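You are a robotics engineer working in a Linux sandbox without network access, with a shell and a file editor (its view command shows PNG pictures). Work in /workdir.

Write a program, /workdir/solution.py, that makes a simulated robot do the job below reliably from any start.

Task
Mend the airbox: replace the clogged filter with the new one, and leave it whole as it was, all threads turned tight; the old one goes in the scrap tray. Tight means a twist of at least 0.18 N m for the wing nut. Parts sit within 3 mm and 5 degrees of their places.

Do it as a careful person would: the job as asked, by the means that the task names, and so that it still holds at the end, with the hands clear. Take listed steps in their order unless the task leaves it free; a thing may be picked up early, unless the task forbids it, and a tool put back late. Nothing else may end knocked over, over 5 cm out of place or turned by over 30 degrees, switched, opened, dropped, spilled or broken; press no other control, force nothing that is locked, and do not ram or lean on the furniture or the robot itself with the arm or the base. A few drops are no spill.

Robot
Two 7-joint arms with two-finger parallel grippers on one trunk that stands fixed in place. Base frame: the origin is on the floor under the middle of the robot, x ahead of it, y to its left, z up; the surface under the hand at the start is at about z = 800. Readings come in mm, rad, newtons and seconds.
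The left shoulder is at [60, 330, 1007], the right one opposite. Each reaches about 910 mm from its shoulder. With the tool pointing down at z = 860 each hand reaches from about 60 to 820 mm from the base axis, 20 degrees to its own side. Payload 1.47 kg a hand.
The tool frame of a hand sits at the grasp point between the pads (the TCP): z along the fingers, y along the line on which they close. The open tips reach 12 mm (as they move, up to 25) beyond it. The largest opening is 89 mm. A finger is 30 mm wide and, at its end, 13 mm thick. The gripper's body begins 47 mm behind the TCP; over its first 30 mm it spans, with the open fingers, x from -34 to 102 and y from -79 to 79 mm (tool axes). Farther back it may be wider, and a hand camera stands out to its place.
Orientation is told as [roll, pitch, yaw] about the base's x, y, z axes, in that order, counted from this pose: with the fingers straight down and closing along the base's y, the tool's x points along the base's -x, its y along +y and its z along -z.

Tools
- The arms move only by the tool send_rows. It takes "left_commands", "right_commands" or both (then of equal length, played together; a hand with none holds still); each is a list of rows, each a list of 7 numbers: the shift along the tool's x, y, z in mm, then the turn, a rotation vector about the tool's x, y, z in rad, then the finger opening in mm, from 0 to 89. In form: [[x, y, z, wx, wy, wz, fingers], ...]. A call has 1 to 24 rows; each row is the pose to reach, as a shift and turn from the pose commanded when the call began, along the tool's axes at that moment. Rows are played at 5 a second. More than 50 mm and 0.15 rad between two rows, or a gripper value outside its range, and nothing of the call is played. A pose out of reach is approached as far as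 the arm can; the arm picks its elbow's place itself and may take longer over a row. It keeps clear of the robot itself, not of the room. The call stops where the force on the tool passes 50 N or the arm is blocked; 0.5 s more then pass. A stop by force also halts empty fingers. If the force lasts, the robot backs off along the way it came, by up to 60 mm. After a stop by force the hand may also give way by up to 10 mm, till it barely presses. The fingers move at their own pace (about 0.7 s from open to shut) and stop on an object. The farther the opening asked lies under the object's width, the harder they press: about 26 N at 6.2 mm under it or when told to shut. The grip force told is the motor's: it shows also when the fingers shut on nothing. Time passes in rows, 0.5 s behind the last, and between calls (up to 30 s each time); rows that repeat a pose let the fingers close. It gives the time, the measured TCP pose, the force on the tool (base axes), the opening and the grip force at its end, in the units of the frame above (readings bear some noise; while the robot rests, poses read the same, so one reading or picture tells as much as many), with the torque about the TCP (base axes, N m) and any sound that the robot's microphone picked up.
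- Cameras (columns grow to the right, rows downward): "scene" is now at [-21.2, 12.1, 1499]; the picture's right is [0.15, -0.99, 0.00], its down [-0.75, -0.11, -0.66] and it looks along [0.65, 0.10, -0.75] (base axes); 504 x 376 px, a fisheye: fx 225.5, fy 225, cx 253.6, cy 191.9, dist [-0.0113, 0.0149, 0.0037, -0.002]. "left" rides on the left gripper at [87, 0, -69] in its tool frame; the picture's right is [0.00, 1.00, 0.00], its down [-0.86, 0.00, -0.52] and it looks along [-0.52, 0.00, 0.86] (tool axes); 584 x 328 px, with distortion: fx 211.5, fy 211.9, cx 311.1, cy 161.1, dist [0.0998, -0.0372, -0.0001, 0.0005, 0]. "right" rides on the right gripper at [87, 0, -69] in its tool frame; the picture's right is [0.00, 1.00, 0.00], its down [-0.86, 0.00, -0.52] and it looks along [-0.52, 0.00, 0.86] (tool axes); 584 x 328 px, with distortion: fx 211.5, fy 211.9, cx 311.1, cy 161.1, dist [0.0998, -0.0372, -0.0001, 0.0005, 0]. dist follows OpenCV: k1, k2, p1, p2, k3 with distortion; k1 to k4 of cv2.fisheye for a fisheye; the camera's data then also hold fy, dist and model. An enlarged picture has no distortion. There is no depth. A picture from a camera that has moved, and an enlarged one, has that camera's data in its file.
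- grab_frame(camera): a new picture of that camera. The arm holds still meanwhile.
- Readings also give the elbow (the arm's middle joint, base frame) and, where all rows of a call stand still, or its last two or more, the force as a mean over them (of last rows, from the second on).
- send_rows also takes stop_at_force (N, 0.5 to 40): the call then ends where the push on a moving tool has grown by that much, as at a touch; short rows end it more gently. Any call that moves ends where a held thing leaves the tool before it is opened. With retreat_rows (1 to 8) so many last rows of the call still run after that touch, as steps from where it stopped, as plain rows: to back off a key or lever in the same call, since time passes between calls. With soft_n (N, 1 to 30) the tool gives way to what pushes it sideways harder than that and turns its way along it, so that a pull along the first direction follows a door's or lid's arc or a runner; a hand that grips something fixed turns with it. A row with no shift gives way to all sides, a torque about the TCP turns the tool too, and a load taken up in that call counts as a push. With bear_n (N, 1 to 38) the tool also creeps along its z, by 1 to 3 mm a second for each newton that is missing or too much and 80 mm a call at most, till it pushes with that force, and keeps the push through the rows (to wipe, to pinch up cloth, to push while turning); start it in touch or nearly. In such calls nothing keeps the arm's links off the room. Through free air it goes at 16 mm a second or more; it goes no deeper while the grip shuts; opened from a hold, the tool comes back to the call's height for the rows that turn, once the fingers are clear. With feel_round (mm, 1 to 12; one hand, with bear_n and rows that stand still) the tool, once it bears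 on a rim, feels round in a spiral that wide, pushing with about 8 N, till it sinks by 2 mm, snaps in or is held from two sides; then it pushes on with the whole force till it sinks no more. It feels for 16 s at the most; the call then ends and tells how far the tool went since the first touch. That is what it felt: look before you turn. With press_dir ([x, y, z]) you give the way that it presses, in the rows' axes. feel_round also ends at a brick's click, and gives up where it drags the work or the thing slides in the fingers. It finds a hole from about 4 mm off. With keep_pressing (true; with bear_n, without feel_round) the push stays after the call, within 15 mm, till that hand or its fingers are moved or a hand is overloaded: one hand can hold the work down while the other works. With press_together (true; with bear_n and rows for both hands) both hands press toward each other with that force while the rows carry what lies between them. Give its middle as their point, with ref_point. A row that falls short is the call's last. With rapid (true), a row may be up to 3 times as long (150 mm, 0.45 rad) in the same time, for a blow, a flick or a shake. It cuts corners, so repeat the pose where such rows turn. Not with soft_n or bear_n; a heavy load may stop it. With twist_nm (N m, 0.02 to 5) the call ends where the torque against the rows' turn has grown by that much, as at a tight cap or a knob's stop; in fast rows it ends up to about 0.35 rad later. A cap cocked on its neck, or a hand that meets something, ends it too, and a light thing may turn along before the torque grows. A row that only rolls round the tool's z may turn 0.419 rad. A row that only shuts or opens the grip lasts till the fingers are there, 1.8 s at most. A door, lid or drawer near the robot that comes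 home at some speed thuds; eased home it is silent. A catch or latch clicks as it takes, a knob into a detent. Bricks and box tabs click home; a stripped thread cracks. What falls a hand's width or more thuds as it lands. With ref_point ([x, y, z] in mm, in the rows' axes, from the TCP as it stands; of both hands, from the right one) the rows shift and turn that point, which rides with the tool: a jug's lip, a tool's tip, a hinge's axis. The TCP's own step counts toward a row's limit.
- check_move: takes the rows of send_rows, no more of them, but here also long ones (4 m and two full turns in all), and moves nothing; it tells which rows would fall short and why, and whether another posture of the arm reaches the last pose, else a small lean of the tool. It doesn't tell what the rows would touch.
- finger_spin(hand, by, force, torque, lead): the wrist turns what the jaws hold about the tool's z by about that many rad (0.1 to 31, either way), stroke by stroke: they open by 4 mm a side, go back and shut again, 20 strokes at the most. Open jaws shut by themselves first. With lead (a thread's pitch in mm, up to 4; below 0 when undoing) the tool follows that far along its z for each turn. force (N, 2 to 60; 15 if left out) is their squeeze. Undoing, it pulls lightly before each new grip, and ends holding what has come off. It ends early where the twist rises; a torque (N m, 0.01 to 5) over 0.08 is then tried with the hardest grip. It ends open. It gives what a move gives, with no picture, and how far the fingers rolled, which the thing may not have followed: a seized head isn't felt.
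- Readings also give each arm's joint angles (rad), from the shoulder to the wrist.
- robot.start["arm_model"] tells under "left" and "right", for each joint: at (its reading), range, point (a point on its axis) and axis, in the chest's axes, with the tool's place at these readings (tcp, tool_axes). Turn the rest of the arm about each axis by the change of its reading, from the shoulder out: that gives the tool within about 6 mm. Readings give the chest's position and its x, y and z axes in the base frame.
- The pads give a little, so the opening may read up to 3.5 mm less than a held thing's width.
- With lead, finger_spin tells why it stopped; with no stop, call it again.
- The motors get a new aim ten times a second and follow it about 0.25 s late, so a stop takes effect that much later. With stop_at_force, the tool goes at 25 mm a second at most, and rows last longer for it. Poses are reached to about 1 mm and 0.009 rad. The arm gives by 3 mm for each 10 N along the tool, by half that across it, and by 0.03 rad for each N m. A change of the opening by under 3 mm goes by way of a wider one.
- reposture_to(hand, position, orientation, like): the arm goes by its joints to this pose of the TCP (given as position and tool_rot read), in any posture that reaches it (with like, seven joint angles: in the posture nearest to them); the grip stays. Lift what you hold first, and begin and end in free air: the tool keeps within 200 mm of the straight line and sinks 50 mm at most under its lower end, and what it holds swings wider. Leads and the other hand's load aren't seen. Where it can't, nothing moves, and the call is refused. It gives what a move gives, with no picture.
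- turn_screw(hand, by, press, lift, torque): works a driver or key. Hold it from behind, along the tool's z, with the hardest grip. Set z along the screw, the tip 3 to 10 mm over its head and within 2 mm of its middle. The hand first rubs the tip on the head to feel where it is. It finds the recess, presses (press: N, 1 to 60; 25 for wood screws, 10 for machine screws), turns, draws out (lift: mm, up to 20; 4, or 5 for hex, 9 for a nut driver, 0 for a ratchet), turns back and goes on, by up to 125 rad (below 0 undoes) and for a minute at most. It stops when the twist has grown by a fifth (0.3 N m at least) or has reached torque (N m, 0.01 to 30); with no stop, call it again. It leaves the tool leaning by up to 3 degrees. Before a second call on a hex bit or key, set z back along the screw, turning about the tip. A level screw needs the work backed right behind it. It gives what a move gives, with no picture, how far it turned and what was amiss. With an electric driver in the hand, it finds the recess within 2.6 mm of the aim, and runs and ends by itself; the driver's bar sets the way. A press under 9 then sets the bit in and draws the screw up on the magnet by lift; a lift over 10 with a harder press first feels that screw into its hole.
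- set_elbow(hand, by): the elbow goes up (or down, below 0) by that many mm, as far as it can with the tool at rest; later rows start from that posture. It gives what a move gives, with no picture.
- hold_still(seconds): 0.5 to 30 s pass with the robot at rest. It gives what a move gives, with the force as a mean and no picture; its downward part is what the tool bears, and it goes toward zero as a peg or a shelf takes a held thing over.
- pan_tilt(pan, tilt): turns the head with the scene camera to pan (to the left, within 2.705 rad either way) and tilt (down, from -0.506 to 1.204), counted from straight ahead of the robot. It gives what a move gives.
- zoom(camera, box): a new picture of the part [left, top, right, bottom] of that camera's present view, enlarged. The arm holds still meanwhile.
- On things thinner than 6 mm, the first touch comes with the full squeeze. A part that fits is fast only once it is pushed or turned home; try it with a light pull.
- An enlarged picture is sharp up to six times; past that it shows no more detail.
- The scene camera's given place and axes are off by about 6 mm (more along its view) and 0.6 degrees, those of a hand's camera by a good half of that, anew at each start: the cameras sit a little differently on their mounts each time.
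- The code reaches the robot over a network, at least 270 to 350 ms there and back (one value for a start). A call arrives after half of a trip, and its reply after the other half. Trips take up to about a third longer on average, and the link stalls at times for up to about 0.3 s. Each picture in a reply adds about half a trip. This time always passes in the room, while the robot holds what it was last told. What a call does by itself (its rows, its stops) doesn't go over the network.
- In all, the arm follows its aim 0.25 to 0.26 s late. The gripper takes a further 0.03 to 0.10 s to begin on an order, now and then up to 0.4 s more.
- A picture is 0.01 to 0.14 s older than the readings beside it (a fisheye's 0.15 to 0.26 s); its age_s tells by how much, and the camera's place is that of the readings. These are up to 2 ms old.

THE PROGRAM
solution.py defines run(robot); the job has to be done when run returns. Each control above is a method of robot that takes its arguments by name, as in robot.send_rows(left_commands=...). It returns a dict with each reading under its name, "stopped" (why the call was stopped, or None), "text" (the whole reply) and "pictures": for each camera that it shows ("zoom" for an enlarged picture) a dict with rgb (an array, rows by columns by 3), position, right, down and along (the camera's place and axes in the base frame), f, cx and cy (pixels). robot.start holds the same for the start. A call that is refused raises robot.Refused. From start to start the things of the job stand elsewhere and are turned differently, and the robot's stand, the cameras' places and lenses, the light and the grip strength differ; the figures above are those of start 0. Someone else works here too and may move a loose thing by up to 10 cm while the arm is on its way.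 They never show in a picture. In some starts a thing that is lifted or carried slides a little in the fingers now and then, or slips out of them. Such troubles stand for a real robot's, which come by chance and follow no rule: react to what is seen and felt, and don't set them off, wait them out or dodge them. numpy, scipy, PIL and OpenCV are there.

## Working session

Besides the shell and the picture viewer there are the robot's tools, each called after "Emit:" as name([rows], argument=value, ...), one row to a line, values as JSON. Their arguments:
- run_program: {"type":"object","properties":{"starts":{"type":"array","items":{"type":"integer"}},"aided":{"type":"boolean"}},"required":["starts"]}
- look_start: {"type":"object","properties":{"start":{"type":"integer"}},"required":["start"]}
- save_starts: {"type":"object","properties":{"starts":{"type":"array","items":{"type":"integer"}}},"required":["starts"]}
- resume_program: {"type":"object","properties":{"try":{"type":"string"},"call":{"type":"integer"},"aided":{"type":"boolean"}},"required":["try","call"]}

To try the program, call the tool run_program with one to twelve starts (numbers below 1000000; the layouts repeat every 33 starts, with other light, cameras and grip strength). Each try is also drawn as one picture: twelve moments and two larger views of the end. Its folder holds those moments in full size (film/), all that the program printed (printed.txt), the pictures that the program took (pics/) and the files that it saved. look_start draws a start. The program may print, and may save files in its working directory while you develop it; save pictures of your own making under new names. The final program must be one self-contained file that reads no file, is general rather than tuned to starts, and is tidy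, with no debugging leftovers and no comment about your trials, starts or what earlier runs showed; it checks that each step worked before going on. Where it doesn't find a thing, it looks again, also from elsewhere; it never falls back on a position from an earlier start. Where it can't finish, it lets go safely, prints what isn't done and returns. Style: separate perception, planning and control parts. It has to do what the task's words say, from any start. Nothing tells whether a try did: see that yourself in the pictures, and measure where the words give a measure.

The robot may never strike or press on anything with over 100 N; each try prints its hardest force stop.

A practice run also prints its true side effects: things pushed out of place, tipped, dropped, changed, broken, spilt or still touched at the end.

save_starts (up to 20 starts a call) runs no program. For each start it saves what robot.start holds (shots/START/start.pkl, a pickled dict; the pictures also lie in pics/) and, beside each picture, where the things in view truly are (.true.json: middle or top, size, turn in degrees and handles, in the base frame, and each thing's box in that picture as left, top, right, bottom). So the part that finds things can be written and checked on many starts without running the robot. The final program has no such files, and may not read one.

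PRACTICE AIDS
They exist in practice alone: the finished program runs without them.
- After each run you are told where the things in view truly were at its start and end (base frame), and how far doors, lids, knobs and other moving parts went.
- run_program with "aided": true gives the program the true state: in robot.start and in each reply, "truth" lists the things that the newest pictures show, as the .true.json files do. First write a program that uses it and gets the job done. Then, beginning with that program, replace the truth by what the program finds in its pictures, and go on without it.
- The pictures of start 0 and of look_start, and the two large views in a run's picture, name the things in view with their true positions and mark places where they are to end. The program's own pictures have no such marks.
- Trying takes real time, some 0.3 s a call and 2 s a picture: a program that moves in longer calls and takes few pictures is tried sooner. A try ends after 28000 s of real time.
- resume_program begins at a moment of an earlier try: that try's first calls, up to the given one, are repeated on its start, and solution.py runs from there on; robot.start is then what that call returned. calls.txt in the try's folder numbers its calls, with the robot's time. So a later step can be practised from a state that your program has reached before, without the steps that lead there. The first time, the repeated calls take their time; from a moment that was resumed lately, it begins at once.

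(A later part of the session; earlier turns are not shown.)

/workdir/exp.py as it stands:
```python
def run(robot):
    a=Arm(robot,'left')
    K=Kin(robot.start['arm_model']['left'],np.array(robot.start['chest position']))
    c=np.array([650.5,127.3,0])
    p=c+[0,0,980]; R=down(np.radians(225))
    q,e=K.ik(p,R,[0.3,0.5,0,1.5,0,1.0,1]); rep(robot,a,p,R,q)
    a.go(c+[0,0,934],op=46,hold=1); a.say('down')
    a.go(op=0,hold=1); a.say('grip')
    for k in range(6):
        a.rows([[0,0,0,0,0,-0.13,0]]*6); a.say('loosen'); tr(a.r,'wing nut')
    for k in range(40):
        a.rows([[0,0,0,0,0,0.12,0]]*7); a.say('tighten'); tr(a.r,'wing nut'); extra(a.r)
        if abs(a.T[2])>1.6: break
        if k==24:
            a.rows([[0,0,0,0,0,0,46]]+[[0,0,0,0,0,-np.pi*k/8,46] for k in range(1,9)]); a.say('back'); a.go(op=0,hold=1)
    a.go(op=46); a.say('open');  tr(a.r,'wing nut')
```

Emit:
run_program(starts=[1,2,3,4,5,6,14,20], aided=true)

```text
start 1: the program ran to its end; ended at 557 s after 277 calls; force stops 0; side effects: none; picture: runs/021_start1/film.png
truly, at the start (base frame, mm): new filter middle [598.0, 169.0, 829.0], turned 163.0 degrees; grey airbox cover middle [544.0, 21.0, 870.0], turned -135.0 degrees; wing nut middle [544.0, 21.0, 917.0], turned -135.0 degrees; scrap tray top [407.0, -161.0, 804.0], turned -170.0 degrees; scrap tray middle [407.0, -161.0, 815.0], turned -170.0 degrees
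truly, at the end (base frame, mm): new filter middle [544.0, 22.0, 859.0], turned 163.0 degrees; grey airbox cover middle [544.0, 21.0, 869.0], turned -135.0 degrees; wing nut middle [544.0, 21.0, 917.0], turned 123.0 degrees; clogged filter middle [407.0, -164.0, 833.0], turned -135.0 degrees; scrap tray top [407.0, -161.0, 804.0], turned -170.0 degrees; scrap tray middle [407.0, -161.0, 815.0], turned -170.0 degrees
truly, parts that move: gear selector star turns from 0 (shut) to 216 (open) degrees: 0 at the start, 0 to 0 on the way, 0 at the end; crankshaft turns from 0 (shut) to 360 (open) degrees: 0 at the start, 0 to 0 on the way, 0 at the end; main shaft turns from 0 (shut) to 360 (open) degrees: 0 at the start, 0 to 0 on the way, 0 at the end
] [546.8 22.0 927.1 y-156 t0.3] 0.48 open 15.3 TRUE[547 22 927 y-156 t1]@215
218 424.6   touch z 946.8 of 935.9 F [-0.1 -0.3  0. ] TRUE[546 22 920 y-156 t1]@218
220 425.7   in_hand wing nut d [ 0. -0.  0.] rot [0. 0. 0.] [546.7 22.4 927.1 y-156 t0.2] 0.52 open 15.3 TRUE[546 22 927 y-156 t1]@220
223 432.6   touch z 939.9 of 935.9 F [ 0.6 -0.2  0.2] TRUE[544 21 914 y-157 t0]@223
226 436.4  PUT wing nut [544.8 21.5 914.1 y-156 t0.0] TRUE[544 21 914 y-157 t0]@226
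227 436.4  measure wing nut [544.6 21.4 914.1 y-157 t0.2] 0.58 guess [544.8 21.5 914.1 y-156 t0.0] TRUE[544 21 914 y-157 t0]@227
230 441.2  measure wing nut [544.8 21.8 913.2 y23 t0.1] 0.57 guess [544.8 21.5 914.1 y0 t0.0] TRUE[544 21 914 y-157 t0]@230
236 453.2  stroke -2.54 z 939.4 True open 14.7 F [-1.7  1.2  2.3] T 0.03 TRUE[544 21 914 y57 t0]@236
238 460.0  stroke -3.14 z 938.9 True open 14.8 F [ 1.8 -0.8  2.4] T 0.01 TRUE[544 21 913 y-123 t0]@238
242 467.7  free False
243 470.7  stroke -3.14 z 939.6 True open 14.8 F [-1.3  2.3 -1.4] T 0.06 TRUE[544 21 913 y57 t0]@243
245 478.0  stroke -3.14 z 939.1 True open 14.6 F [ 0.7  0.2 -2.1] T 0.0 TRUE[544 21 912 y-123 t0]@245
247 485.3  stroke -3.14 z 938.6 True open 14.6 F [-1.2 -2.3  0.4] T 0.04 TRUE[544 21 912 y57 t0]@247
249 491.7  stroke -3.14 z 938.1 True open 14.9 F [ 0.8 -2.6  0.1] T 0.02 TRUE[544 21 911 y-124 t0]@249
251 498.1  stroke -3.14 z 937.6 True open 14.7 F [ 1.2 -3.3 -0.6] T 0.03 TRUE[544 21 911 y56 t0]@251
253 504.4  stroke -3.14 z 937.1 True open 14.5 F [-2.  -2.4  0.6] T 0.03 TRUE[544 21 910 y-124 t0]@253
255 510.6  stroke -3.14 z 936.6 True open 14.9 F [-0.7  0.5  2.2] T -0.03 TRUE[544 21 910 y56 t0]@255
257 517.0  stroke -3.14 z 936.1 True open 14.7 F [ 3.2 -1.8 -0.5] T 0.04 TRUE[544 21 909 y-124 t0]@257
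259 523.8  stroke -3.14 z 935.6 True open 15.0 F [-2.  -1.5 -0.5] T 0.02 TRUE[544 21 909 y56 t0]@259
261 530.1  stroke -3.14 z 935.1 True open 14.8 F [-2.8  2.2  0.8] T -0.01 TRUE[544 21 908 y-124 t0]@261
263 536.0   ! send_rows stopped in row 7 (left hand): the torque grew by the amount asked; the commanded pose is now the measured one 
263 536.0  stroke -3.14 z 935.9 False open 14.7 F [ 0.  -0.3  0.7] T -0.12 TRUE[544 21 908 y162 t0]@263
271 547.7  tight True [0.11 0.29 0.38] [ 0.7 -0.4  0.1] TRUE[544 21 908 y123 t0]@271
The airbox is mended.
277 556.6  END cpu 91 ['TRUE[544 21 908 y123 t0]@277', 'TRUE[544 21 831 y-135 t0]@277', 'TRUE[544 22 830 y163 t0]@277', 'TRUE[407 -164 804 y-135 t0]@229', 'TRUE[407 -161 800 y-170 t0]@277']

start 2: the program ran to its end; ended at 539 s after 280 calls; force stops 0; side effects: none; picture: runs/021_start2/film.png
truly, at the start (base frame, mm): new filter middle [705.0, 102.0, 829.0], turned -152.0 degrees; grey airbox cover middle [544.0, 21.0, 870.0], turned -135.0 degrees; wing nut middle [544.0, 21.0, 917.0], turned -135.0 degrees; scrap tray top [406.0, -138.0, 804.0], turned -166.0 degrees; scrap tray middle [406.0, -138.0, 815.0], turned -166.0 degrees
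truly, at the end (base frame, mm): new filter middle [544.0, 21.0, 859.0], turned -152.0 degrees; grey airbox cover middle [544.0, 21.0, 869.0], turned -135.0 degrees; wing nut middle [544.0, 21.0, 917.0], turned 153.0 degrees; clogged filter middle [408.0, -138.0, 833.0], turned -135.0 degrees; scrap tray top [406.0, -138.0, 804.0], turned -166.0 degrees; scrap tray middle [406.0, -138.0, 815.0], turned -166.0 degrees
truly, parts that move: gear selector star turns from 0 (shut) to 216 (open) degrees: 0 at the start, 0 to 0 on the way, 0 at the end; right carton flap turns from 0 (shut) to 190 (open) degrees: -0 at the start, -0 to -0 on the way, -0 at the end; crankshaft turns from 0 (shut) to 360 (open) degrees: 0 at the start, 0 to 0 on the way, 0 at the end; main shaft turns from 0 (shut) to 360 (open) degrees: 0 at the start, 0 to 0 on the way, 0 at the end
2.4 927.0 y-128 t0.2] 0.62 open 14.9 TRUE[546 24 927 y-129 t0]@219
222 412.8   touch z 944.2 of 935.9 F [ 0.1 -2.2  0.9] TRUE[544 22 920 y-129 t0]@222
224 413.7   in_hand wing nut d [ 0.  0. -0.] rot [0. 0. 0.] [543.0 21.5 927.0 y-128 t0.2] 0.65 open 14.9 TRUE[545 24 929 y-129 t0]@224
227 420.4   touch z 940.2 of 935.9 F [ 0.3 -1.   0.6] TRUE[544 21 914 y-128 t0]@227
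230 424.0  PUT wing nut [544.6 21.6 914.0 y-128 t0.0] TRUE[544 21 914 y-128 t0]@230
231 424.0  measure wing nut [544.4 20.7 913.4 y-128 t0.3] 0.55 guess [544.6 21.6 914.0 y-128 t0.0] TRUE[544 21 914 y-128 t0]@231
234 429.3  measure wing nut [544.0 21.9 913.3 y52 t0.1] 0.60 guess [544.6 21.6 914.0 y0 t0.0] TRUE[544 21 914 y-128 t0]@234
240 442.0  stroke -3.05 z 939.3 True open 14.8 F [ 0.7 -0.1  3. ] T -0.01 TRUE[544 21 913 y58 t0]@240
242 448.8  stroke -3.14 z 938.8 True open 14.6 F [ 1.4 -2.2  1.4] T -0.01 TRUE[544 21 913 y-122 t0]@242
246 456.1  free False
247 459.1  stroke -3.14 z 939.5 True open 14.8 F [ 1.6 -3.   0.1] T 0.04 TRUE[544 21 912 y58 t0]@247
249 465.4  stroke -3.14 z 939.0 True open 14.8 F [ 0.2 -1.   0.6] T -0.03 TRUE[544 21 912 y-122 t0]@249
251 471.8  stroke -3.14 z 938.5 True open 14.9 F [0.2 0.2 0.5] T -0.05 TRUE[544 21 911 y58 t0]@251
253 478.0  stroke -3.14 z 938.0 True open 14.9 F [ 0.5  0.1 -0.4] T -0.01 TRUE[544 21 911 y-122 t0]@253
255 484.1  stroke -3.14 z 937.5 True open 15.1 F [ 0.6 -2.4  1.6] T -0.05 TRUE[544 21 910 y58 t0]@255
257 490.1  stroke -3.14 z 937.0 True open 14.9 F [-1.9 -1.7  1.7] T 0.03 TRUE[544 21 910 y-122 t0]@257
259 496.1  stroke -3.14 z 936.5 True open 14.9 F [ 1.3 -3.5  0.1] T 0.02 TRUE[544 21 909 y58 t0]@259
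261 502.3  stroke -3.14 z 936.0 True open 14.7 F [-0.4 -1.3  1.8] T -0.01 TRUE[544 21 909 y-122 t0]@261
263 508.5  stroke -3.14 z 935.5 True open 15.0 F [ 1.6 -2.7 -0.4] T -0.01 TRUE[544 21 908 y59 t0]@263
265 514.9  stroke -3.14 z 935.0 True open 14.9 F [ 0.3 -2.3 -1.2] T -0.02 TRUE[544 21 908 y-121 t0]@265
267 520.4   ! send_rows stopped in row 6 (left hand): the torque grew by the amount asked; the commanded pose is now the measured one 
267 520.4  stroke -3.14 z 936.5 False open 15.0 F [-0.3  1.5  0.2] T -0.13 TRUE[544 21 908 y-177 t0]@267
274 530.4  tight True [-0.09 -0.14  0.35] [-0.6 -0.3  0.5] TRUE[544 21 908 y153 t0]@274
The airbox is mended.
280 538.4  END cpu 94 ['TRUE[544 21 908 y153 t0]@280', 'TRUE[544 21 831 y-135 t0]@280', 'TRUE[544 21 830 y-152 t0]@280', 'TRUE[408 -138 804 y-135 t0]@233', 'TRUE[406 -138 800 y-166 t0]@280']

start 3: the program ran to its end; ended at 529 s after 264 calls; force stops 0; side effects: none; picture: runs/021_start3/film.png
truly, at the start (base frame, mm): new filter middle [743.0, 217.0, 829.0], turned -37.0 degrees; grey airbox cover middle [615.0, 92.0, 870.0], turned -135.0 degrees; wing nut middle [615.0, 92.0, 917.0], turned -135.0 degrees; scrap tray top [517.0, -102.0, 804.0], turned -156.0 degrees; scrap tray middle [517.0, -102.0, 815.0], turned -156.0 degrees
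truly, at the end (base frame, mm): new filter middle [615.0, 92.0, 859.0], turned -37.0 degrees; grey airbox cover middle [615.0, 91.0, 869.0], turned -134.0 degrees; wing nut middle [615.0, 92.0, 917.0], turned 159.0 degrees; clogged filter middle [522.0, -104.0, 833.0], turned -135.0 degrees; scrap tray top [517.0, -102.0, 804.0], turned -156.0 degrees; scrap tray middle [517.0, -102.0, 815.0], turned -156.0 degrees
truly, parts that move: gear selector star turns from 0 (shut) to 216 (open) degrees: 0 at the start, 0 to 0 on the way, 0 at the end; crankshaft turns from 0 (shut) to 360 (open) degrees: 0 at the start, 0 to 0 on the way, 0 at the end; main shaft turns from 0 (shut) to 360 (open) degrees: 0 at the start, 0 to 0 on the way, 0 at the end
7] TRUE[515 33 800 y-115 t0]@203
204 397.6  TOOK wing nut tilt 0 wind -1.4 stretch 0.73 open 14.8 F [0.1 0.3 0.9] q [0.353, 0.422, 0.243, 1.92, -0.131, 0.813, -1.339]
206 400.2   in_hand wing nut d [0. 0. 0.] rot [0. 0. 0.] [614.9 91.9 938.6 y-115 t0.0] 0.64 open 14.8 TRUE[614 91 938 y-115 t1]@206
210 408.8   touch z 941.0 of 936.0 F [0.1 0.6 1. ] TRUE[615 92 914 y-115 t0]@210
213 412.5  PUT wing nut [614.9 91.9 914.0 y-115 t0.0] TRUE[615 92 914 y-115 t0]@213
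214 412.5  measure wing nut [615.6 93.1 913.2 y-116 t0.5] 0.74 guess [614.9 91.9 914.0 y-115 t0.0] TRUE[615 92 914 y-115 t0]@214
217 417.9  measure wing nut [614.8 93.0 913.3 y65 t0.1] 0.57 guess [614.9 91.9 914.0 y0 t0.0] TRUE[615 92 914 y-115 t0]@217
223 430.9  stroke -3.11 z 939.3 True open 14.9 F [2.  2.1 1.7] T 0.02 TRUE[615 92 913 y67 t0]@223
225 437.7  stroke -3.14 z 938.8 True open 14.7 F [-1.5  1.1  3.1] T 0.04 TRUE[615 92 913 y-113 t0]@225
229 445.0  free False
230 448.0  stroke -3.14 z 939.5 True open 14.7 F [ 0.9  1.5 -0.3] T -0.04 TRUE[615 92 912 y68 t0]@230
232 454.4  stroke -3.14 z 939.0 True open 14.8 F [ 1.  -1.5  0. ] T -0.04 TRUE[615 92 912 y-111 t0]@232
234 460.6  stroke -3.14 z 938.5 True open 14.8 F [ 3.8 -0.7  0.2] T 0.07 TRUE[615 92 911 y69 t0]@234
236 467.1  stroke -3.14 z 938.0 True open 14.7 F [ 2.2  1.6 -0.4] T 0.02 TRUE[615 92 911 y-110 t0]@236
238 473.1  stroke -3.14 z 937.5 True open 14.7 F [-0.7  3.   0.9] T -0.02 TRUE[615 92 910 y70 t0]@238
240 479.3  stroke -3.14 z 937.0 True open 15.2 F [0.2 0.3 0.3] T -0.01 TRUE[615 92 910 y-109 t0]@240
242 485.6  stroke -3.14 z 936.5 True open 14.7 F [0.  0.  0.2] T -0.02 TRUE[615 92 909 y71 t0]@242
244 491.8  stroke -3.14 z 936.0 True open 14.8 F [ 3.1  0.3 -0.5] T 0.03 TRUE[615 92 909 y-108 t0]@244
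246 498.2  stroke -3.14 z 935.5 True open 14.8 F [ 2.6 -0.9  1.7] T 0.02 TRUE[615 92 908 y75 t0]@246
248 504.4  stroke -3.14 z 935.0 True open 14.9 F [-0.2 -0.1 -0.4] T -0.04 TRUE[615 92 908 y-104 t0]@248
250 509.8   ! send_rows stopped in row 6 (left hand): the torque grew by the amount asked; the commanded pose is now the measured one 
250 509.8  stroke -3.14 z 934.8 False open 15.0 F [-0.1  0.1  0.6] T -0.06 TRUE[615 92 908 y-164 t0]@250
258 521.2  tight True [ 0.   -0.18  0.39] [-0.9  1.2  0.3] TRUE[615 92 908 y159 t0]@258
The airbox is mended.
264 529.1  END cpu 90 ['TRUE[615 92 908 y159 t0]@264', 'TRUE[615 91 831 y-134 t0]@264', 'TRUE[615 92 830 y-37 t0]@264', 'TRUE[522 -104 804 y-135 t0]@194', 'TRUE[517 -102 800 y-156 t0]@264']

start 4: the program crashed; ended at 207 s after 94 calls; force stops 0; side effects: af nut is still touched; picture: runs/021_start4/film.png
truly, at the start (base frame, mm): new filter middle [622.0, 446.0, 829.0], turned -112.0 degrees; grey airbox cover middle [520.0, 350.0, 870.0], turned -90.0 degrees; wing nut middle [520.0, 350.0, 917.0], turned -90.0 degrees; scrap tray top [614.0, 165.0, 804.0], turned -111.0 degrees
truly, at the end (base frame, mm): new filter middle [622.0, 446.0, 829.0], turned -112.0 degrees; grey airbox cover middle [520.0, 350.0, 870.0], turned -90.0 degrees; wing nut middle [520.0, 350.0, 923.0], turned -87.0 degrees; scrap tray top [614.0, 165.0, 804.0], turned -111.0 degrees; scrap tray middle [614.0, 165.0, 815.0], turned -111.0 degrees; bolt dish middle [770.0, 555.0, 821.0], turned -90.0 degrees; cover bolt middle [890.0, 220.0, 938.0], turned -90.0 degrees; gear selector star middle [912.0, 260.0, 913.0], turned to 0.0 degrees (shut 0.0, open 216.0); spanner middle [830.0, 85.0, 803.0],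 turned 2.0 degrees
truly, parts that move: gear selector star turns from 0 (shut) to 216 (open) degrees: 0 at the start, 0 to 0 on the way, 0 at the end; crankshaft turns from 0 (shut) to 360 (open) degrees: 0 at the start, 0 to 0 on the way, 0 at the end; main shaft turns from 0 (shut) to 360 (open) degrees: 0 at the start, 0 to 0 on the way, 0 at the end; right carton flap turns from 0 (shut) to 190 (open) degrees: -0 at the start, -0 to -0 on the way, -0 at the end
2 349.8 908.1 y0 t0.0] TRUE[520 350 908 y-90 t0]@56
 62 122.0  stroke 0.04 z 935.0 True open 14.9 F [-2.3  1.4  0.8] T -0.04 TRUE[520 350 908 y-88 t0]@62
 64 128.3  stroke 3.14 z 935.5 True open 14.8 F [-0.6  0.6  2.6] T -0.01 TRUE[520 350 908 y92 t0]@64
 66 134.5  stroke 3.14 z 936.0 True open 15.0 F [-1.8  1.9  0.5] T 0.05 TRUE[520 350 909 y-88 t0]@66
 68 140.8  stroke 3.14 z 936.5 True open 14.5 F [ 0.9 -0.5  0.2] T 0.03 TRUE[520 350 909 y92 t0]@68
 70 143.4  free False
 72 149.7  stroke 3.14 z 937.0 True open 14.7 F [ 1.  -0.9  0.6] T 0.02 TRUE[520 350 910 y-88 t0]@72
 74 155.9  stroke 3.14 z 937.5 True open 15.0 F [-0.9  0.3 -0.2] T 0.03 TRUE[520 350 910 y92 t0]@74
 76 162.2  stroke 3.14 z 938.0 True open 14.7 F [-2.4  1.5  1.4] T -0.03 TRUE[520 350 911 y-87 t0]@76
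 78 168.2  stroke 3.14 z 938.5 True open 15.0 F [0.5 0.  0. ] T 0.03 TRUE[520 350 911 y92 t0]@78
 80 170.8  free False
 82 177.1  stroke 3.14 z 939.0 True open 14.9 F [ 0.  -0.5  0.3] T -0.02 TRUE[520 350 912 y-88 t0]@82
 84 183.2  stroke 3.14 z 939.5 True open 14.9 F [-1.8  1.4  1.7] T -0.04 TRUE[520 350 912 y93 t0]@84
 86 189.2  stroke 3.14 z 940.0 True open 15.0 F [-2.5  1.7  1.2] T 0.01 TRUE[520 350 913 y-87 t0]@86
 88 195.2  stroke 3.14 z 940.5 True open 14.9 F [-1.5 -0.5  1. ] T 0.05 TRUE[520 350 913 y93 t0]@88
 90 197.8  free False
 92 204.2  stroke 3.14 z 941.0 True open 14.8 F [ 0.1 -0.1  0. ] T 0.05 TRUE[520 350 914 y-87 t0]@92
 94 206.9  free False
Traceback (most recent call last):
  File "solution.py", line 1481, in run
    t=_tm.process_time(); _run(_Proxy(robot)); _log('END cpu %.0f'%(_tm.process_time()-t),[_tr(p) for p in(NUT,COVER,NEW_FILTER,OLD_FILTER,TRAY)])
                          ~~~~^^^^^^^^^^^^^^^
  File "solution.py", line 1403, in run
    step()
    ~~~~^^
  File "solution.py", line 1372, in remove_nut
    self.unscrew()
    ~~~~~~~~~~~~^^
  File "solution.py", line 1334, in unscrew
    self.wind_back(-np.pi, rise=min(0, top - arm.aim[2, 3]))
    ~~~~~~~~~~~~~~^^^^^^^^^^^^^^^^^^^^^^^^^^^^^^^^^^^^^^^^^^
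  File "solution.py", line 1315, in wind_back
    self.arm.send([[0, 0, 0, 0, 0, 0, opening]] * (abs(rise) > 0) + rows)
                  ~~~~~~~~~~~~~~~~~~~~~~~~~~~~~~^~~~~~~~~~~~~~~~~
TypeError: can't multiply sequence by non-int of type 'numpy.bool'

start 5: the program crashed; ended at 204 s after 93 calls; force stops 0; side effects: af nut is still touched; picture: runs/021_start5/film.png
truly, at the start (base frame, mm): new filter middle [386.0, 476.0, 829.0], turned 58.0 degrees; grey airbox cover middle [370.0, 350.0, 870.0], turned -90.0 degrees; wing nut middle [370.0, 350.0, 917.0], turned -90.0 degrees; scrap tray top [431.0, 198.0, 804.0], turned -75.0 degrees; scrap tray middle [431.0, 198.0, 815.0], turned -75.0 degrees
truly, at the end (base frame, mm): new filter middle [386.0, 476.0, 829.0], turned 58.0 degrees; grey airbox cover middle [370.0, 350.0, 870.0], turned -90.0 degrees; wing nut middle [370.0, 350.0, 923.0], turned -93.0 degrees; scrap tray top [431.0, 198.0, 804.0], turned -75.0 degrees; scrap tray middle [431.0, 198.0, 815.0], turned -75.0 degrees; bolt dish middle [620.0, 555.0, 821.0], turned -90.0 degrees; cover bolt middle [740.0, 220.0, 938.0], turned -90.0 degrees; gear selector star middle [762.0, 260.0, 913.0], turned to 0.0 degrees (shut 0.0, open 216.0); spanner middle [680.0, 85.0, 803.0], turned 2.0 degrees
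truly, parts that move: gear selector star turns from 0 (shut) to 216 (open) degrees: 0 at the start, 0 to 0 on the way, 0 at the end; crankshaft turns from 0 (shut) to 360 (open) degrees: 0 at the start, 0 to 0 on the way, 0 at the end
9 908.0 y0 t0.0] TRUE[370 350 908 y-90 t0]@55
 61 118.8  stroke 0.06 z 935.0 True open 15.0 F [-3.2  0.9 -0.2] T -0.11 TRUE[370 350 908 y-87 t0]@61
 63 125.3  stroke 3.14 z 935.5 True open 14.7 F [-1.4  2.9  0.3] T -0.03 TRUE[370 350 908 y92 t0]@63
 65 131.6  stroke 3.14 z 936.0 True open 14.8 F [-3.5 -1.3  0.8] T -0.01 TRUE[370 350 909 y-88 t0]@65
 67 138.1  stroke 3.14 z 936.5 True open 14.8 F [-2.2 -0.6  1.4] T -0.03 TRUE[370 350 909 y91 t0]@67
 69 140.7  free False
 71 147.7  stroke 3.14 z 937.0 True open 14.9 F [-0.2 -0.4  0.3] T -0.02 TRUE[370 350 910 y-90 t0]@71
 73 153.8  stroke 3.14 z 937.5 True open 14.9 F [-1.3  2.5 -0.8] T -0.01 TRUE[370 350 910 y90 t0]@73
 75 159.8  stroke 3.14 z 938.0 True open 14.9 F [-1.4  3.1 -0.3] T 0.0 TRUE[370 350 911 y-90 t0]@75
 77 165.9  stroke 3.14 z 938.5 True open 14.9 F [-2.   3.6  0.2] T -0.05 TRUE[370 350 911 y90 t0]@77
 79 168.5  free False
 81 174.7  stroke 3.14 z 939.0 True open 14.9 F [-0.7  0.6 -0.1] T -0.04 TRUE[370 350 912 y-91 t0]@81
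 83 180.8  stroke 3.14 z 939.5 True open 14.7 F [-1.7  3.3  0.5] T -0.03 TRUE[370 350 912 y89 t0]@83
 85 186.9  stroke 3.14 z 940.0 True open 14.7 F [-0.7 -0.4  0.4] T 0.05 TRUE[370 350 913 y-91 t0]@85
 87 192.9  stroke 3.14 z 940.5 True open 15.0 F [-0.6 -0.5  0.6] T -0.02 TRUE[370 350 913 y88 t0]@87
 89 195.4  free False
 91 201.8  stroke 3.14 z 941.0 True open 14.9 F [-3.4 -0.5  1.9] T 0.0 TRUE[370 350 914 y-92 t0]@91
 93 204.4  free False
Traceback (most recent call last):
  File "solution.py", line 1481, in run
    t=_tm.process_time(); _run(_Proxy(robot)); _log('END cpu %.0f'%(_tm.process_time()-t),[_tr(p) for p in(NUT,COVER,NEW_FILTER,OLD_FILTER,TRAY)])
                          ~~~~^^^^^^^^^^^^^^^
  File "solution.py", line 1403, in run
    step()
    ~~~~^^
  File "solution.py", line 1372, in remove_nut
    self.unscrew()
    ~~~~~~~~~~~~^^
  File "solution.py", line 1334, in unscrew
    self.wind_back(-np.pi, rise=min(0, top - arm.aim[2, 3]))
    ~~~~~~~~~~~~~~^^^^^^^^^^^^^^^^^^^^^^^^^^^^^^^^^^^^^^^^^^
  File "solution.py", line 1315, in wind_back
    self.arm.send([[0, 0, 0, 0, 0, 0, opening]] * (abs(rise) > 0) + rows)
                  ~~~~~~~~~~~~~~~~~~~~~~~~~~~~~~^~~~~~~~~~~~~~~~~
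TypeError: can't multiply sequence by non-int of type 'numpy.bool'

start 6: the program ran to its end; ended at 561 s after 288 calls; force stops 0; side effects: none; picture: runs/021_start6/film.png
truly, at the start (base frame, mm): new filter middle [880.0, 203.0, 829.0], turned 177.0 degrees; grey airbox cover middle [651.0, 127.0, 870.0], turned -135.0 degrees; wing nut middle [651.0, 127.0, 917.0], turned -135.0 degrees; scrap tray top [496.0, -27.0, 804.0], turned -121.0 degrees; scrap tray middle [496.0, -27.0, 815.0], turned -121.0 degrees
truly, at the end (base frame, mm): new filter middle [651.0, 128.0, 859.0], turned 177.0 degrees; grey airbox cover middle [650.0, 127.0, 869.0], turned -135.0 degrees; wing nut middle [650.0, 127.0, 917.0], turned 158.0 degrees; clogged filter middle [497.0, -27.0, 833.0], turned -135.0 degrees; scrap tray top [496.0, -27.0, 804.0], turned -121.0 degrees; scrap tray middle [496.0, -27.0, 815.0], turned -121.0 degrees
truly, parts that move: gear selector star turns from 0 (shut) to 216 (open) degrees: 0 at the start, 0 to 0 on the way, 0 at the end; right carton flap turns from 0 (shut) to 190 (open) degrees: -0 at the start, -0 to -0 on the way, -0 at the end; crankshaft turns from 0 (shut) to 360 (open) degrees: 0 at the start, 0 to 0 on the way, 0 at the end; main shaft turns from 0 (shut) to 360 (open) degrees: 0 at the start, 0 to 0 on the way, 0 at the end
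] 0.49 open 14.9 TRUE[651 130 927 y-122 t0]@226
229 431.9   touch z 946.5 of 936.0 F [ 1.7 -2.1  0.3] TRUE[650 128 920 y-122 t0]@229
231 433.2   in_hand wing nut d [ 0.  0. -0.] rot [0. 0. 0.] [649.4 127.5 926.9 y-122 t0.2] 0.47 open 14.9 TRUE[650 129 927 y-122 t0]@231
234 439.9   touch z 940.8 of 936.0 F [1.3 0.  0.7] TRUE[651 127 914 y-122 t0]@234
237 443.7  PUT wing nut [650.7 127.7 913.9 y-121 t0.0] TRUE[651 127 914 y-122 t0]@237
238 443.7  measure wing nut [650.6 126.9 914.3 y-122 t0.1] 0.62 guess [650.7 127.7 913.9 y-121 t0.0] TRUE[651 127 914 y-122 t0]@238
241 448.8  measure wing nut [651.3 128.2 913.5 y59 t0.1] 0.51 guess [650.7 127.7 913.9 y0 t0.0] TRUE[651 127 914 y-122 t0]@241
247 461.6  stroke -2.92 z 939.2 True open 14.8 F [-0.1 -0.6  3.4] T -0.02 TRUE[651 127 913 y71 t0]@247
249 468.2  stroke -3.14 z 938.7 True open 14.7 F [ 0.3 -2.8  1.6] T 0.0 TRUE[651 127 913 y-109 t0]@249
253 475.8  free False
254 478.8  stroke -3.14 z 939.4 True open 14.7 F [-3.5  0.5  1. ] T 0.01 TRUE[651 127 912 y71 t0]@254
256 485.1  stroke -3.14 z 938.9 True open 14.9 F [-0.4 -2.7  2.5] T -0.04 TRUE[651 127 912 y-109 t0]@256
258 491.4  stroke -3.14 z 938.4 True open 14.6 F [-3.2  0.3  1.2] T 0.03 TRUE[651 127 911 y71 t0]@258
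260 497.6  stroke -3.14 z 937.9 True open 14.8 F [ 0.3 -0.3  0.1] T -0.01 TRUE[651 127 911 y-109 t0]@260
262 503.9  stroke -3.14 z 937.4 True open 14.9 F [-0.4 -0.1  0. ] T -0.03 TRUE[651 127 910 y71 t0]@262
264 510.0  stroke -3.14 z 936.9 True open 14.9 F [-2.6 -0.5  1.2] T 0.02 TRUE[651 127 910 y-109 t0]@264
266 516.2  stroke -3.14 z 936.4 True open 14.7 F [-2.8  0.8  0.2] T 0.01 TRUE[651 127 909 y72 t0]@266
268 522.5  stroke -3.14 z 935.9 True open 14.7 F [0.4 0.3 0.1] T 0.01 TRUE[651 127 909 y-108 t0]@268
270 528.9  stroke -3.14 z 935.4 True open 14.7 F [ 0.3  0.3 -0.8] T -0.01 TRUE[651 127 908 y72 t0]@270
272 535.1  stroke -3.14 z 934.9 True open 14.7 F [ 1.8 -0.5  2.9] T -0.01 TRUE[651 127 908 y-107 t0]@272
274 540.7   ! send_rows stopped in row 6 (left hand): the torque grew by the amount asked; the commanded pose is now the measured one 
274 540.7  stroke -3.14 z 935.0 False open 15.0 F [-0.1 -0.8  0.4] T -0.08 TRUE[651 127 908 y-166 t0]@274
282 552.3  tight True [-0.11 -0.25  0.4 ] [-0.4  1.   0.1] TRUE[651 127 908 y158 t0]@282
The airbox is mended.
288 561.1  END cpu 91 ['TRUE[650 127 908 y158 t0]@288', 'TRUE[650 127 831 y-135 t0]@288', 'TRUE[651 128 830 y177 t0]@288', 'TRUE[497 -27 804 y-135 t0]@240', 'TRUE[496 -27 800 y-121 t0]@288']

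start 14: the program ran to its end; ended at 534 s after 271 calls; force stops 0; side effects: none; picture: runs/021_start14/film.png
truly, at the start (base frame, mm): new filter middle [688.0, 103.0, 829.0], turned -39.0 degrees; grey airbox cover middle [580.0, -14.0, 870.0], turned -135.0 degrees; wing nut middle [580.0, -14.0, 917.0], turned -135.0 degrees; scrap tray top [456.0, -119.0, 804.0], turned -147.0 degrees; scrap tray middle [456.0, -119.0, 815.0], turned -147.0 degrees
truly, at the end (base frame, mm): new filter middle [580.0, -14.0, 859.0], turned -38.0 degrees; grey airbox cover middle [580.0, -14.0, 869.0], turned -134.0 degrees; wing nut middle [580.0, -14.0, 917.0], turned -150.0 degrees; clogged filter middle [457.0, -118.0, 833.0], turned -140.0 degrees; scrap tray top [456.0, -119.0, 804.0], turned -147.0 degrees; scrap tray middle [456.0, -119.0, 815.0], turned -147.0 degrees; cover bolt middle [750.0, -367.0, 938.0], turned -135.0 degrees; gear selector star middle [793.0, -355.0, 913.0], turned to 0.0 degrees (shut 0.0, open 216.0)
truly, parts that move: gear selector star turns from 0 (shut) to 216 (open) degrees: 0 at the start, 0 to 0 on the way, 0 at the end; crankshaft turns from 0 (shut) to 360 (open) degrees: 0 at the start, 0 to 0 on the way, 0 at the end; main shaft turns from 0 (shut) to 360 (open) degrees: 0 at the start, 0 to 0 on the way, 0 at the end
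3 t0.4] 0.63 open 14.9 TRUE[580 -15 927 y-63 t0]@209
212 405.5   touch z 946.4 of 936.0 F [-0.1  1.5 -0.4] TRUE[581 -14 920 y-65 t0]@212
214 406.4   in_hand wing nut d [-0.  0. -0.] rot [0. 0. 0.] [580.1 -13.8 927.0 y-65 t0.3] 0.64 open 14.9 TRUE[581 -15 927 y-65 t0]@214
217 413.0   touch z 939.9 of 936.0 F [-0.5 -0.3 -0.7] TRUE[580 -14 914 y-65 t0]@217
220 416.7  PUT wing nut [579.7 -14.0 914.0 y-65 t0.0] TRUE[580 -14 914 y-65 t0]@220
221 416.7  measure wing nut [580.0 -13.0 912.5 y-65 t0.4] 0.69 guess [579.7 -14.0 914.0 y-65 t0.0] TRUE[580 -14 914 y-65 t0]@221
224 422.4  measure wing nut [579.4 -14.1 913.0 y115 t0.1] 0.62 guess [579.7 -14.0 914.0 y0 t0.0] TRUE[580 -14 914 y-65 t0]@224
230 435.0  stroke -3.03 z 939.3 True open 15.0 F [ 0.  -0.3  2.3] T 0.0 TRUE[580 -14 913 y122 t0]@230
232 441.6  stroke -3.14 z 938.8 True open 14.6 F [2.5 0.4 3.4] T 0.03 TRUE[580 -14 913 y-57 t0]@232
236 449.0  free False
237 452.0  stroke -3.14 z 939.5 True open 14.5 F [ 3.6  0.5 -0.1] T 0.02 TRUE[580 -14 912 y122 t0]@237
239 458.4  stroke -3.14 z 939.0 True open 15.1 F [0.2 0.2 1. ] T 0.01 TRUE[580 -14 912 y-58 t0]@239
241 465.0  stroke -3.14 z 938.5 True open 14.7 F [-1.5 -0.7  1.4] T -0.01 TRUE[580 -14 911 y122 t0]@241
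243 471.1  stroke -3.14 z 938.0 True open 14.8 F [-0.2 -0.3  0.1] T -0.05 TRUE[580 -14 911 y-58 t0]@243
245 477.3  stroke -3.14 z 937.5 True open 14.8 F [-0.4 -0.4  0. ] T -0.03 TRUE[580 -14 910 y123 t0]@245
247 483.3  stroke -3.14 z 937.0 True open 14.9 F [ 2.  -2.3  0.2] T 0.05 TRUE[580 -14 910 y-57 t0]@247
249 489.6  stroke -3.14 z 936.5 True open 15.1 F [-0.1 -0.3 -0.1] T 0.0 TRUE[580 -14 909 y123 t0]@249
251 496.0  stroke -3.14 z 936.0 True open 14.9 F [ 0.8  0.4 -0.6] T -0.01 TRUE[580 -14 909 y-57 t0]@251
253 502.2  stroke -3.14 z 935.5 True open 14.8 F [-1.4  0.9  0.1] T -0.03 TRUE[580 -14 908 y124 t0]@253
255 508.4  stroke -3.14 z 935.0 True open 14.8 F [-0.7  0.5  0.1] T -0.07 TRUE[580 -14 908 y-55 t0]@255
257 514.0   ! send_rows stopped in row 6 (right hand): the torque grew by the amount asked; the commanded pose is now the measured one 
257 514.0  stroke -3.14 z 936.1 False open 14.9 F [ 0.1  0.3 -0.2] T -0.08 TRUE[580 -14 908 y-112 t0]@257
265 525.5  tight True [ 0.09 -0.16  0.35] [-0.6 -0.8  0.7] TRUE[580 -14 908 y-150 t0]@265
The airbox is mended.
271 534.2  END cpu 89 ['TRUE[580 -14 908 y-150 t0]@271', 'TRUE[580 -14 831 y-134 t0]@271', 'TRUE[580 -14 830 y-38 t0]@271', 'TRUE[457 -118 804 y-140 t0]@271', 'TRUE[456 -119 800 y-147 t0]@271']

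start 20: the program ran to its end; ended at 558 s after 292 calls; force stops 0; side effects: none; picture: runs/021_start20/film.png
truly, at the start (base frame, mm): new filter middle [670.0, 140.0, 829.0], turned 88.0 degrees; grey airbox cover middle [544.0, -49.0, 870.0], turned -135.0 degrees; wing nut middle [544.0, -49.0, 917.0], turned -135.0 degrees; scrap tray top [468.0, -263.0, 804.0], turned -141.0 degrees; scrap tray middle [468.0, -263.0, 815.0], turned -141.0 degrees
truly, at the end (base frame, mm): new filter middle [544.0, -49.0, 859.0], turned 88.0 degrees; grey airbox cover middle [545.0, -50.0, 869.0], turned -135.0 degrees; wing nut middle [544.0, -49.0, 917.0], turned 150.0 degrees; clogged filter middle [470.0, -262.0, 833.0], turned -135.0 degrees; scrap tray top [468.0, -263.0, 804.0], turned -141.0 degrees; scrap tray middle [468.0, -263.0, 815.0], turned -141.0 degrees; cover bolt middle [714.0, -403.0, 938.0], turned -135.0 degrees; gear selector star middle [758.0, -390.0, 913.0], turned to 0.0 degrees (shut 0.0, open 216.0)
truly, parts that move: gear selector star turns from 0 (shut) to 216 (open) degrees: 0 at the start, 0 to 0 on the way, 0 at the end; main shaft turns from 0 (shut) to 360 (open) degrees: 0 at the start, 0 to 0 on the way, 0 at the end; crankshaft turns from 0 (shut) to 360 (open) degrees: 0 at the start, 0 to 0 on the way, 0 at the end
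0.1] 0.52 open 14.8 TRUE[546 -50 927 y-124 t0]@229
232 426.9   touch z 947.7 of 935.7 F [-1.  -0.6 -0.6] TRUE[545 -48 920 y-124 t0]@232
234 427.9   in_hand wing nut d [ 0.  0. -0.] rot [0. 0. 0.] [545.5 -47.4 927.0 y-124 t0.1] 0.58 open 14.8 TRUE[545 -48 927 y-124 t0]@234
237 434.3   touch z 941.1 of 935.7 F [ 0.7 -0.9 -0.6] TRUE[544 -49 914 y-123 t0]@237
240 437.9  PUT wing nut [544.4 -49.2 914.0 y-124 t0.0] TRUE[544 -49 914 y-123 t0]@240
241 437.9  measure wing nut [543.5 -49.8 913.3 y-124 t0.2] 0.56 guess [544.4 -49.2 914.0 y-124 t0.0] TRUE[544 -49 914 y-123 t0]@241
244 441.5  measure wing nut [544.8 -49.0 913.6 y56 t0.1] 0.61 guess [544.4 -49.2 914.0 y0 t0.0] TRUE[544 -49 914 y-123 t0]@244
250 452.2  stroke -2.03 z 939.5 True open 14.7 F [-0.4 -0.2  3.6] T 0.03 TRUE[544 -49 914 y120 t0]@250
252 458.9  stroke -3.14 z 939.0 True open 15.0 F [ 0.2 -0.9  2.8] T 0.01 TRUE[544 -49 913 y-60 t0]@252
256 466.2  free False
257 469.2  stroke -3.14 z 939.7 True open 14.7 F [-0.8 -0.5  2.6] T 0.01 TRUE[544 -49 913 y120 t0]@257
259 475.4  stroke -3.14 z 939.2 True open 15.0 F [0.7 0.6 0. ] T -0.01 TRUE[544 -49 912 y-60 t0]@259
261 482.8  stroke -3.14 z 938.7 True open 14.7 F [ 0.4  0.6 -0.6] T 0.0 TRUE[544 -49 912 y120 t0]@261
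263 490.0  stroke -3.14 z 938.2 True open 14.8 F [ 2.6 -1.1  0. ] T -0.01 TRUE[544 -49 911 y-60 t0]@263
265 496.2  stroke -3.14 z 937.7 True open 14.6 F [ 0.4 -0.9  0.7] T 0.0 TRUE[544 -49 911 y120 t0]@265
267 502.3  stroke -3.14 z 937.2 True open 15.0 F [ 0.5 -2.4  0.6] T 0.02 TRUE[544 -49 910 y-60 t0]@267
269 509.3  stroke -3.14 z 936.7 True open 15.0 F [-0.4  0.1 -0.9] T -0.01 TRUE[544 -49 910 y121 t0]@269
271 515.6  stroke -3.14 z 936.2 True open 14.8 F [-0.3 -1.8  0.2] T 0.03 TRUE[544 -49 909 y-59 t0]@271
273 522.4  stroke -3.14 z 935.7 True open 14.8 F [-0.8 -0.1  2.4] T -0.01 TRUE[544 -49 909 y121 t0]@273
275 528.8  stroke -3.14 z 935.2 True open 14.8 F [0.  0.2 0.4] T -0.02 TRUE[544 -49 908 y-59 t0]@275
277 534.7   ! send_rows stopped in row 8 (right hand): the torque grew by the amount asked; the commanded pose is now the measured one 
277 534.7  stroke -3.14 z 934.1 False open 14.6 F [ 0.2  1.7 -0.4] T -0.12 TRUE[544 -49 908 y-166 t0]@277
286 548.1  tight True [0.08 0.   0.5 ] [-0.6 -0.1  0.7] TRUE[544 -49 908 y150 t0]@286
The airbox is mended.
292 558.2  END cpu 95 ['TRUE[544 -49 908 y150 t0]@292', 'TRUE[545 -50 831 y-135 t0]@292', 'TRUE[544 -49 830 y88 t0]@292', 'TRUE[470 -262 804 y-135 t0]@240', 'TRUE[468 -263 800 y-141 t0]@292']
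```

```bash
cd /workdir; for s in 1 2 3 4 5 6 14 20; do echo "== $s"; grep -E "survey|JUMP|EXC|REFUSED|None|  ! |find |TOOK" runs/021_start$s/printed.txt | grep -v "torque grew" | sed -E 's/ res \[.*\]\] / /; s/ q \[.*//; s/ open .* F .*//' | cut -c1-190; echo "touches nut: $(grep -c 'touch z 94' runs/021_start$s/printed.txt) cover: $(grep -cE 'touch z 9[5-9]' runs/021_start$s/printed.txt)"; done
```

```text
== 1
 38  76.3  survey left [544.8 21.5 800.1 y45 t0.0] TRUE[544 21 831 y-135 t0]@38 mount [ 0.8  -1.54 -0.36] edges [(135, 139)]
 43  91.7  find new filter [598.2 167.1 800.1 y0 t0.0] TRUE[598 169 800 y163 t0]@43
 45  91.7   measure scrap tray None 0.18 guess [437.9 -191.9 799.1 y58 t0.0] TRUE[407 -161 800 y-170 t0]@45
 52 107.6  find scrap tray [407.2 -163.0 805.0 y10 t0.0] TRUE[407 -161 800 y-170 t0]@52
104 231.5  TOOK wing nut tilt 0 wind 1.5 stretch 0.82
123 263.8  TOOK cover tilt 0 wind 0.6 stretch 0.81
142 296.5  TOOK clogged filter tilt 0 wind 1.4 stretch 0.79
163 334.8  TOOK new filter tilt 0 wind -0.2 stretch 0.76
182 364.2  TOOK cover tilt 0 wind 0.7 stretch 0.92
202 398.4  TOOK wing nut tilt 0 wind 0.8 stretch 0.90
touches nut: 3 cover: 0
== 2
 38  74.8  survey left [544.6 21.6 800.0 y45 t0.0] TRUE[544 21 831 y-135 t0]@38 mount [2.06 2.62 0.28] edges [(135, 136)]
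 43  87.6  find new filter [705.3 102.0 800.0 y-0 t0.0] TRUE[705 102 800 y-152 t0]@43
 45  87.6   measure scrap tray None 0.16 guess [358.8 -81.7 800.1 y126 t0.0] TRUE[406 -138 800 y-166 t0]@45
 46  87.6   measure scrap tray None 0.13 guess [324.8 -120.7 800.2 y37 t0.0] TRUE[406 -138 800 y-166 t0]@46
 53 102.0  find scrap tray [407.8 -137.3 800.0 y14 t0.0] TRUE[406 -138 800 y-166 t0]@53
104 217.9  TOOK wing nut tilt 0 wind 1.5 stretch 0.82
123 249.2  TOOK cover tilt 0 wind 0.6 stretch 0.81
142 280.6  TOOK clogged filter tilt 0 wind 1.4 stretch 0.79
162 317.1  TOOK new filter tilt 10 wind -1.0 stretch 0.91
181 346.6  TOOK cover tilt 0 wind 0.7 stretch 0.92
201 380.8  TOOK wing nut tilt 0 wind 1.3 stretch 0.78
touches nut: 5 cover: 0
== 3
 38  76.5  survey left [614.9 91.9 800.0 y45 t0.0] TRUE[615 92 831 y-135 t0]@38 mount [-1.04  1.72 -1.36] edges [(135, 136), (-135, 352), (-135, 355)]
 43  89.4  find new filter [742.0 216.6 800.0 y-0 t0.0] TRUE[743 217 800 y-37 t0]@43
 51 102.4  find scrap tray [521.4 -103.2 800.0 y25 t0.0] TRUE[517 -102 800 y-156 t0]@51
107 230.9  TOOK wing nut tilt 0 wind -1.6 stretch 0.86
110 234.8   in_hand wing nut None open 14.9 TRUE[515 32 890 y-115 t0]@110
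126 263.3  TOOK cover tilt 10 wind -0.1 stretch 0.78
146 297.9  TOOK clogged filter tilt 0 wind 1.5 stretch 0.84
166 334.9  TOOK new filter tilt 10 wind -0.9 stretch 0.92
185 363.7  TOOK cover tilt 10 wind 0.0 stretch 0.93
204 397.6  TOOK wing nut tilt 0 wind -1.4 stretch 0.73
touches nut: 1 cover: 0
== 4
 38  73.8  survey left [520.2 349.8 800.1 y-90 t0.0] TRUE[520 350 831 y-90 t0]@38 mount [-0.87 -2.59 -2.08] edges [(180, 136)]
 44  91.9  find new filter [623.1 447.2 800.1 y0 t0.0] TRUE[622 446 800 y-112 t0]@44
 46  91.9   measure scrap tray None 0.22 guess [653.0 151.0 799.9 y67 t0.0] TRUE[614 165 800 y-111 t0]@46
 53 106.6  find scrap tray [613.1 162.1 800.1 y68 t0.0] TRUE[614 165 800 y-111 t0]@53
touches nut: 0 cover: 0
== 5
 38  73.8  survey left [370.4 349.9 800.0 y90 t0.0] TRUE[370 350 831 y-90 t0]@38 mount [0.18 0.83 1.94] edges [(180, 136)]
 44  91.0  find new filter [387.2 476.1 800.0 y0 t0.0] TRUE[386 476 800 y58 t0]@44
 52 104.0  find scrap tray [431.6 199.2 800.0 y105 t0.0] TRUE[431 198 800 y-75 t0]@52
touches nut: 0 cover: 0
== 6
 38  76.3  survey left [650.7 127.7 799.9 y45 t0.0] TRUE[651 127 831 y-135 t0]@38 mount [-0.5  -1.55 -1.62] edges [(135, 139), (-135, 352)]
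 43  89.7  find new filter [880.8 204.0 799.9 y0 t0.0] TRUE[880 203 800 y177 t0]@43
 51 103.2  find scrap tray [497.3 -26.4 799.9 y59 t0.0] TRUE[496 -27 800 y-121 t0]@51
102 218.6  TOOK wing nut tilt 0 wind 1.4 stretch 0.89
121 251.4  TOOK cover tilt 10 wind 0.1 stretch 0.82
140 283.9  TOOK clogged filter tilt 0 wind 1.1 stretch 0.87
153 310.3   JUMP grey airbox cover [651.0, -8.0, 838.0] -> [606.0, -92.0, 838.0] tilt 0
160 320.2  TOOK new filter tilt 60 wind 0.4 stretch 0.91
174 342.5   measure cover None 0.00 guess [650.8 -8.4 799.7 y0 t0.2] TRUE[606 -92 800 y-135 t0]@174
174 342.5   EXC take Astray the cover isn't where it was
179 348.9  find cover [607.7 -91.3 799.9 y0 t0.0] TRUE[606 -92 800 y-135 t0]@179
188 364.0  TOOK cover tilt 20 wind 2.0 stretch 0.92
208 399.0  TOOK wing nut tilt 0 wind 1.2 stretch 0.90
touches nut: 5 cover: 0
== 14
 38  73.6  survey right [579.7 -14.0 800.0 y45 t0.0] TRUE[580 -14 831 y-135 t0]@38 mount [ 4.61  2.5  -1.59] edges [(135, 139)]
 43  88.6  find new filter [688.8 103.3 800.0 y0 t0.0] TRUE[688 103 800 y-39 t0]@43
 51 101.4  find scrap tray [457.0 -118.0 800.0 y33 t0.0] TRUE[456 -119 800 y-147 t0]@51
104 222.6  TOOK wing nut tilt 0 wind -1.7 stretch 0.87
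123 256.7  TOOK cover tilt 0 wind 1.0 stretch 0.86
142 287.2  TOOK clogged filter tilt 0 wind -0.0 stretch 0.85
162 321.1  TOOK new filter tilt 30 wind -0.1 stretch 0.88
181 350.3  TOOK cover tilt 0 wind 1.3 stretch 0.73
201 387.6  TOOK wing nut tilt 0 wind -1.5 stretch 0.81
touches nut: 2 cover: 0
== 20
 38  75.7  survey right [544.4 -49.2 800.0 y45 t0.0] TRUE[544 -49 831 y-135 t0]@38 mount [0.85 2.79 1.73] edges [(135, 136), (135, 139)]
 44  91.5  find new filter [669.7 140.5 800.0 y0 t0.0] TRUE[670 140 800 y88 t0]@44
 52 103.3  find scrap tray [469.3 -262.0 800.0 y39 t0.0] TRUE[468 -263 800 y-141 t0]@52
103 218.7  TOOK wing nut tilt 0 wind 1.5 stretch 0.79
122 251.3  TOOK cover tilt 0 wind 0.3 stretch 0.79
142 285.1  TOOK clogged filter tilt 0 wind 0.8 stretch 0.77
163 321.7  TOOK new filter tilt 60 wind 0.4 stretch 0.81
197 370.3  TOOK cover tilt 0 wind 0.5 stretch 0.80
216 402.4  TOOK wing nut tilt 0 wind 0.4 stretch 0.91
touches nut: 4 cover: 0
```

```bash
cd /workdir && sed -n 146,162p runs/021_start6/calls.txt; ls runs/021_start6/pics | wc -l;  ls runs/021_start6/pics | sed -n '1,12p;100,110p' | tr '\n' ' '; sed -n '/^14[0-9]\|^15[0-9]\|^17[0-9]/p' runs/021_start6/printed.txt | cut -c1-200; grep -n "pictures" exp.py lib0.py | head; du -sh runs; df -h /workdir | tail -1
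```

```text
146 298.4 s send_rows
147 300.6 s send_rows
148 302.0 s send_rows
149 303.2 s send_rows
150 304.3 s reposture_to
151 304.6 s zoom
152 306.6 s send_rows
153 310.3 s send_rows
154 311.6 s reposture_to
155 311.9 s zoom
156 313.8 s send_rows
157 316.8 s send_rows
158 317.9 s send_rows
159 318.2 s zoom
160 320.2 s send_rows
161 324.1 s send_rows
162 324.5 s zoom
126
000_left.json 000_left.png 000_right.json 000_right.png 000_scene.json 000_scene.png 007_left.json 007_left.png 008_zoom.json 008_zoom.png 011_left.json 011_left.png 211_zoom.png 215_zoom.json 215_zoom.png 220_zoom.json 220_zoom.png 223_zoom.json 223_zoom.png 233_zoom.json 233_zoom.png 237_zoom.json 237_zoom.png 140 283.9  TOOK clogged filter tilt 0 wind 1.1 stretch 0.87 open 55.5 F [0.4 0.4 1.1] q [0.712, 0.66, -0.522, 1.442, 0.34, 1.131, 0.922]
143 289.1   in_hand clogged filter d [-0.24  0.08  0.13] rot [ 0.09 -0.61  0.  ] [497.2 -26.6 889.7 y-0 t0.6] 0.75 open 55.5 TRUE[497 -27 890 y-135 t0]@143
144 289.1   measure scrap tray [497.8 -24.3 800.6 y59 t0.0] 0.41 guess [497.3 -26.4 799.9 y59 t0.0] TRUE[496 -27 800 y-121 t0]@144
147 300.6   touch z 859.0 of 850.6 F [0.2 0.3 0.2] TRUE[497 -28 804 y-135 t0]@147
150 304.3  PUT clogged filter [497.3 -26.4 803.9 y-0 t0.0] TRUE[497 -27 804 y-135 t0]@150
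151 304.3  measure clogged filter [498.5 -26.4 804.4 y0 t0.3] 0.81 guess [497.3 -26.4 803.9 y-0 t0.0] TRUE[497 -27 804 y-135 t0]@151
153 310.3   JUMP grey airbox cover [651.0, -8.0, 838.0] -> [606.0, -92.0, 838.0] tilt 0
155 311.6   measure new filter [880.3 203.4 800.5 y0 t0.0] 0.80 guess [880.8 204.0 799.9 y0 t0.0] TRUE[880 203 800 y177 t0]@155
159 317.9   measure new filter [880.0 202.6 800.6 y0 t0.0] 0.84 guess [880.3 203.4 800.5 y0 t0.0] TRUE[880 203 800 y177 t0]@159
170 336.7  measure new filter [651.8 127.6 830.3 y0 t0.8] 0.84 guess [650.7 127.7 829.9 y0 t0.0] TRUE[651 128 830 y177 t0]@170
174 342.5   measure cover None 0.00 guess [650.8 -8.4 799.7 y0 t0.2] TRUE[606 -92 800 y-135 t0]@174
174 342.5   EXC take Astray the cover isn't where it was
176 342.5   measure cover [606.0 -92.9 800.5 y-0 t0.2] 0.70 guess [605.7 -93.4 800.0 y-0 t0.0] TRUE[606 -92 800 y-135 t0]@176
179 348.9   measure cover [607.7 -91.3 799.8 y0 t0.5] 0.71 guess [606.0 -92.9 800.5 y-0 t0.2] TRUE[606 -92 800 y-135 t0]@179
179 348.9  find cover [607.7 -91.3 799.9 y0 t0.0] TRUE[606 -92 800 y-135 t0]@179
lib0.py:18:        print(tag,'t',r['time_s'],'p',s.p,'rot',r[h+'_tool_rot'],'F',s.F,'T',s.T,'open',s.opening,'gf',r[h+'_grip_force'],'q',s.q,'stop',r['stopped'],'pics',list(r.get('pictures',{})))
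lib0.py:52:    pic=pic or robot.grab_frame(camera=cam)['pictures'][cam]
lib0.py:57:    z=z['pictures']['zoom']
509M	runs
/dev/vda        252G  2.0G   80G   3% /
```

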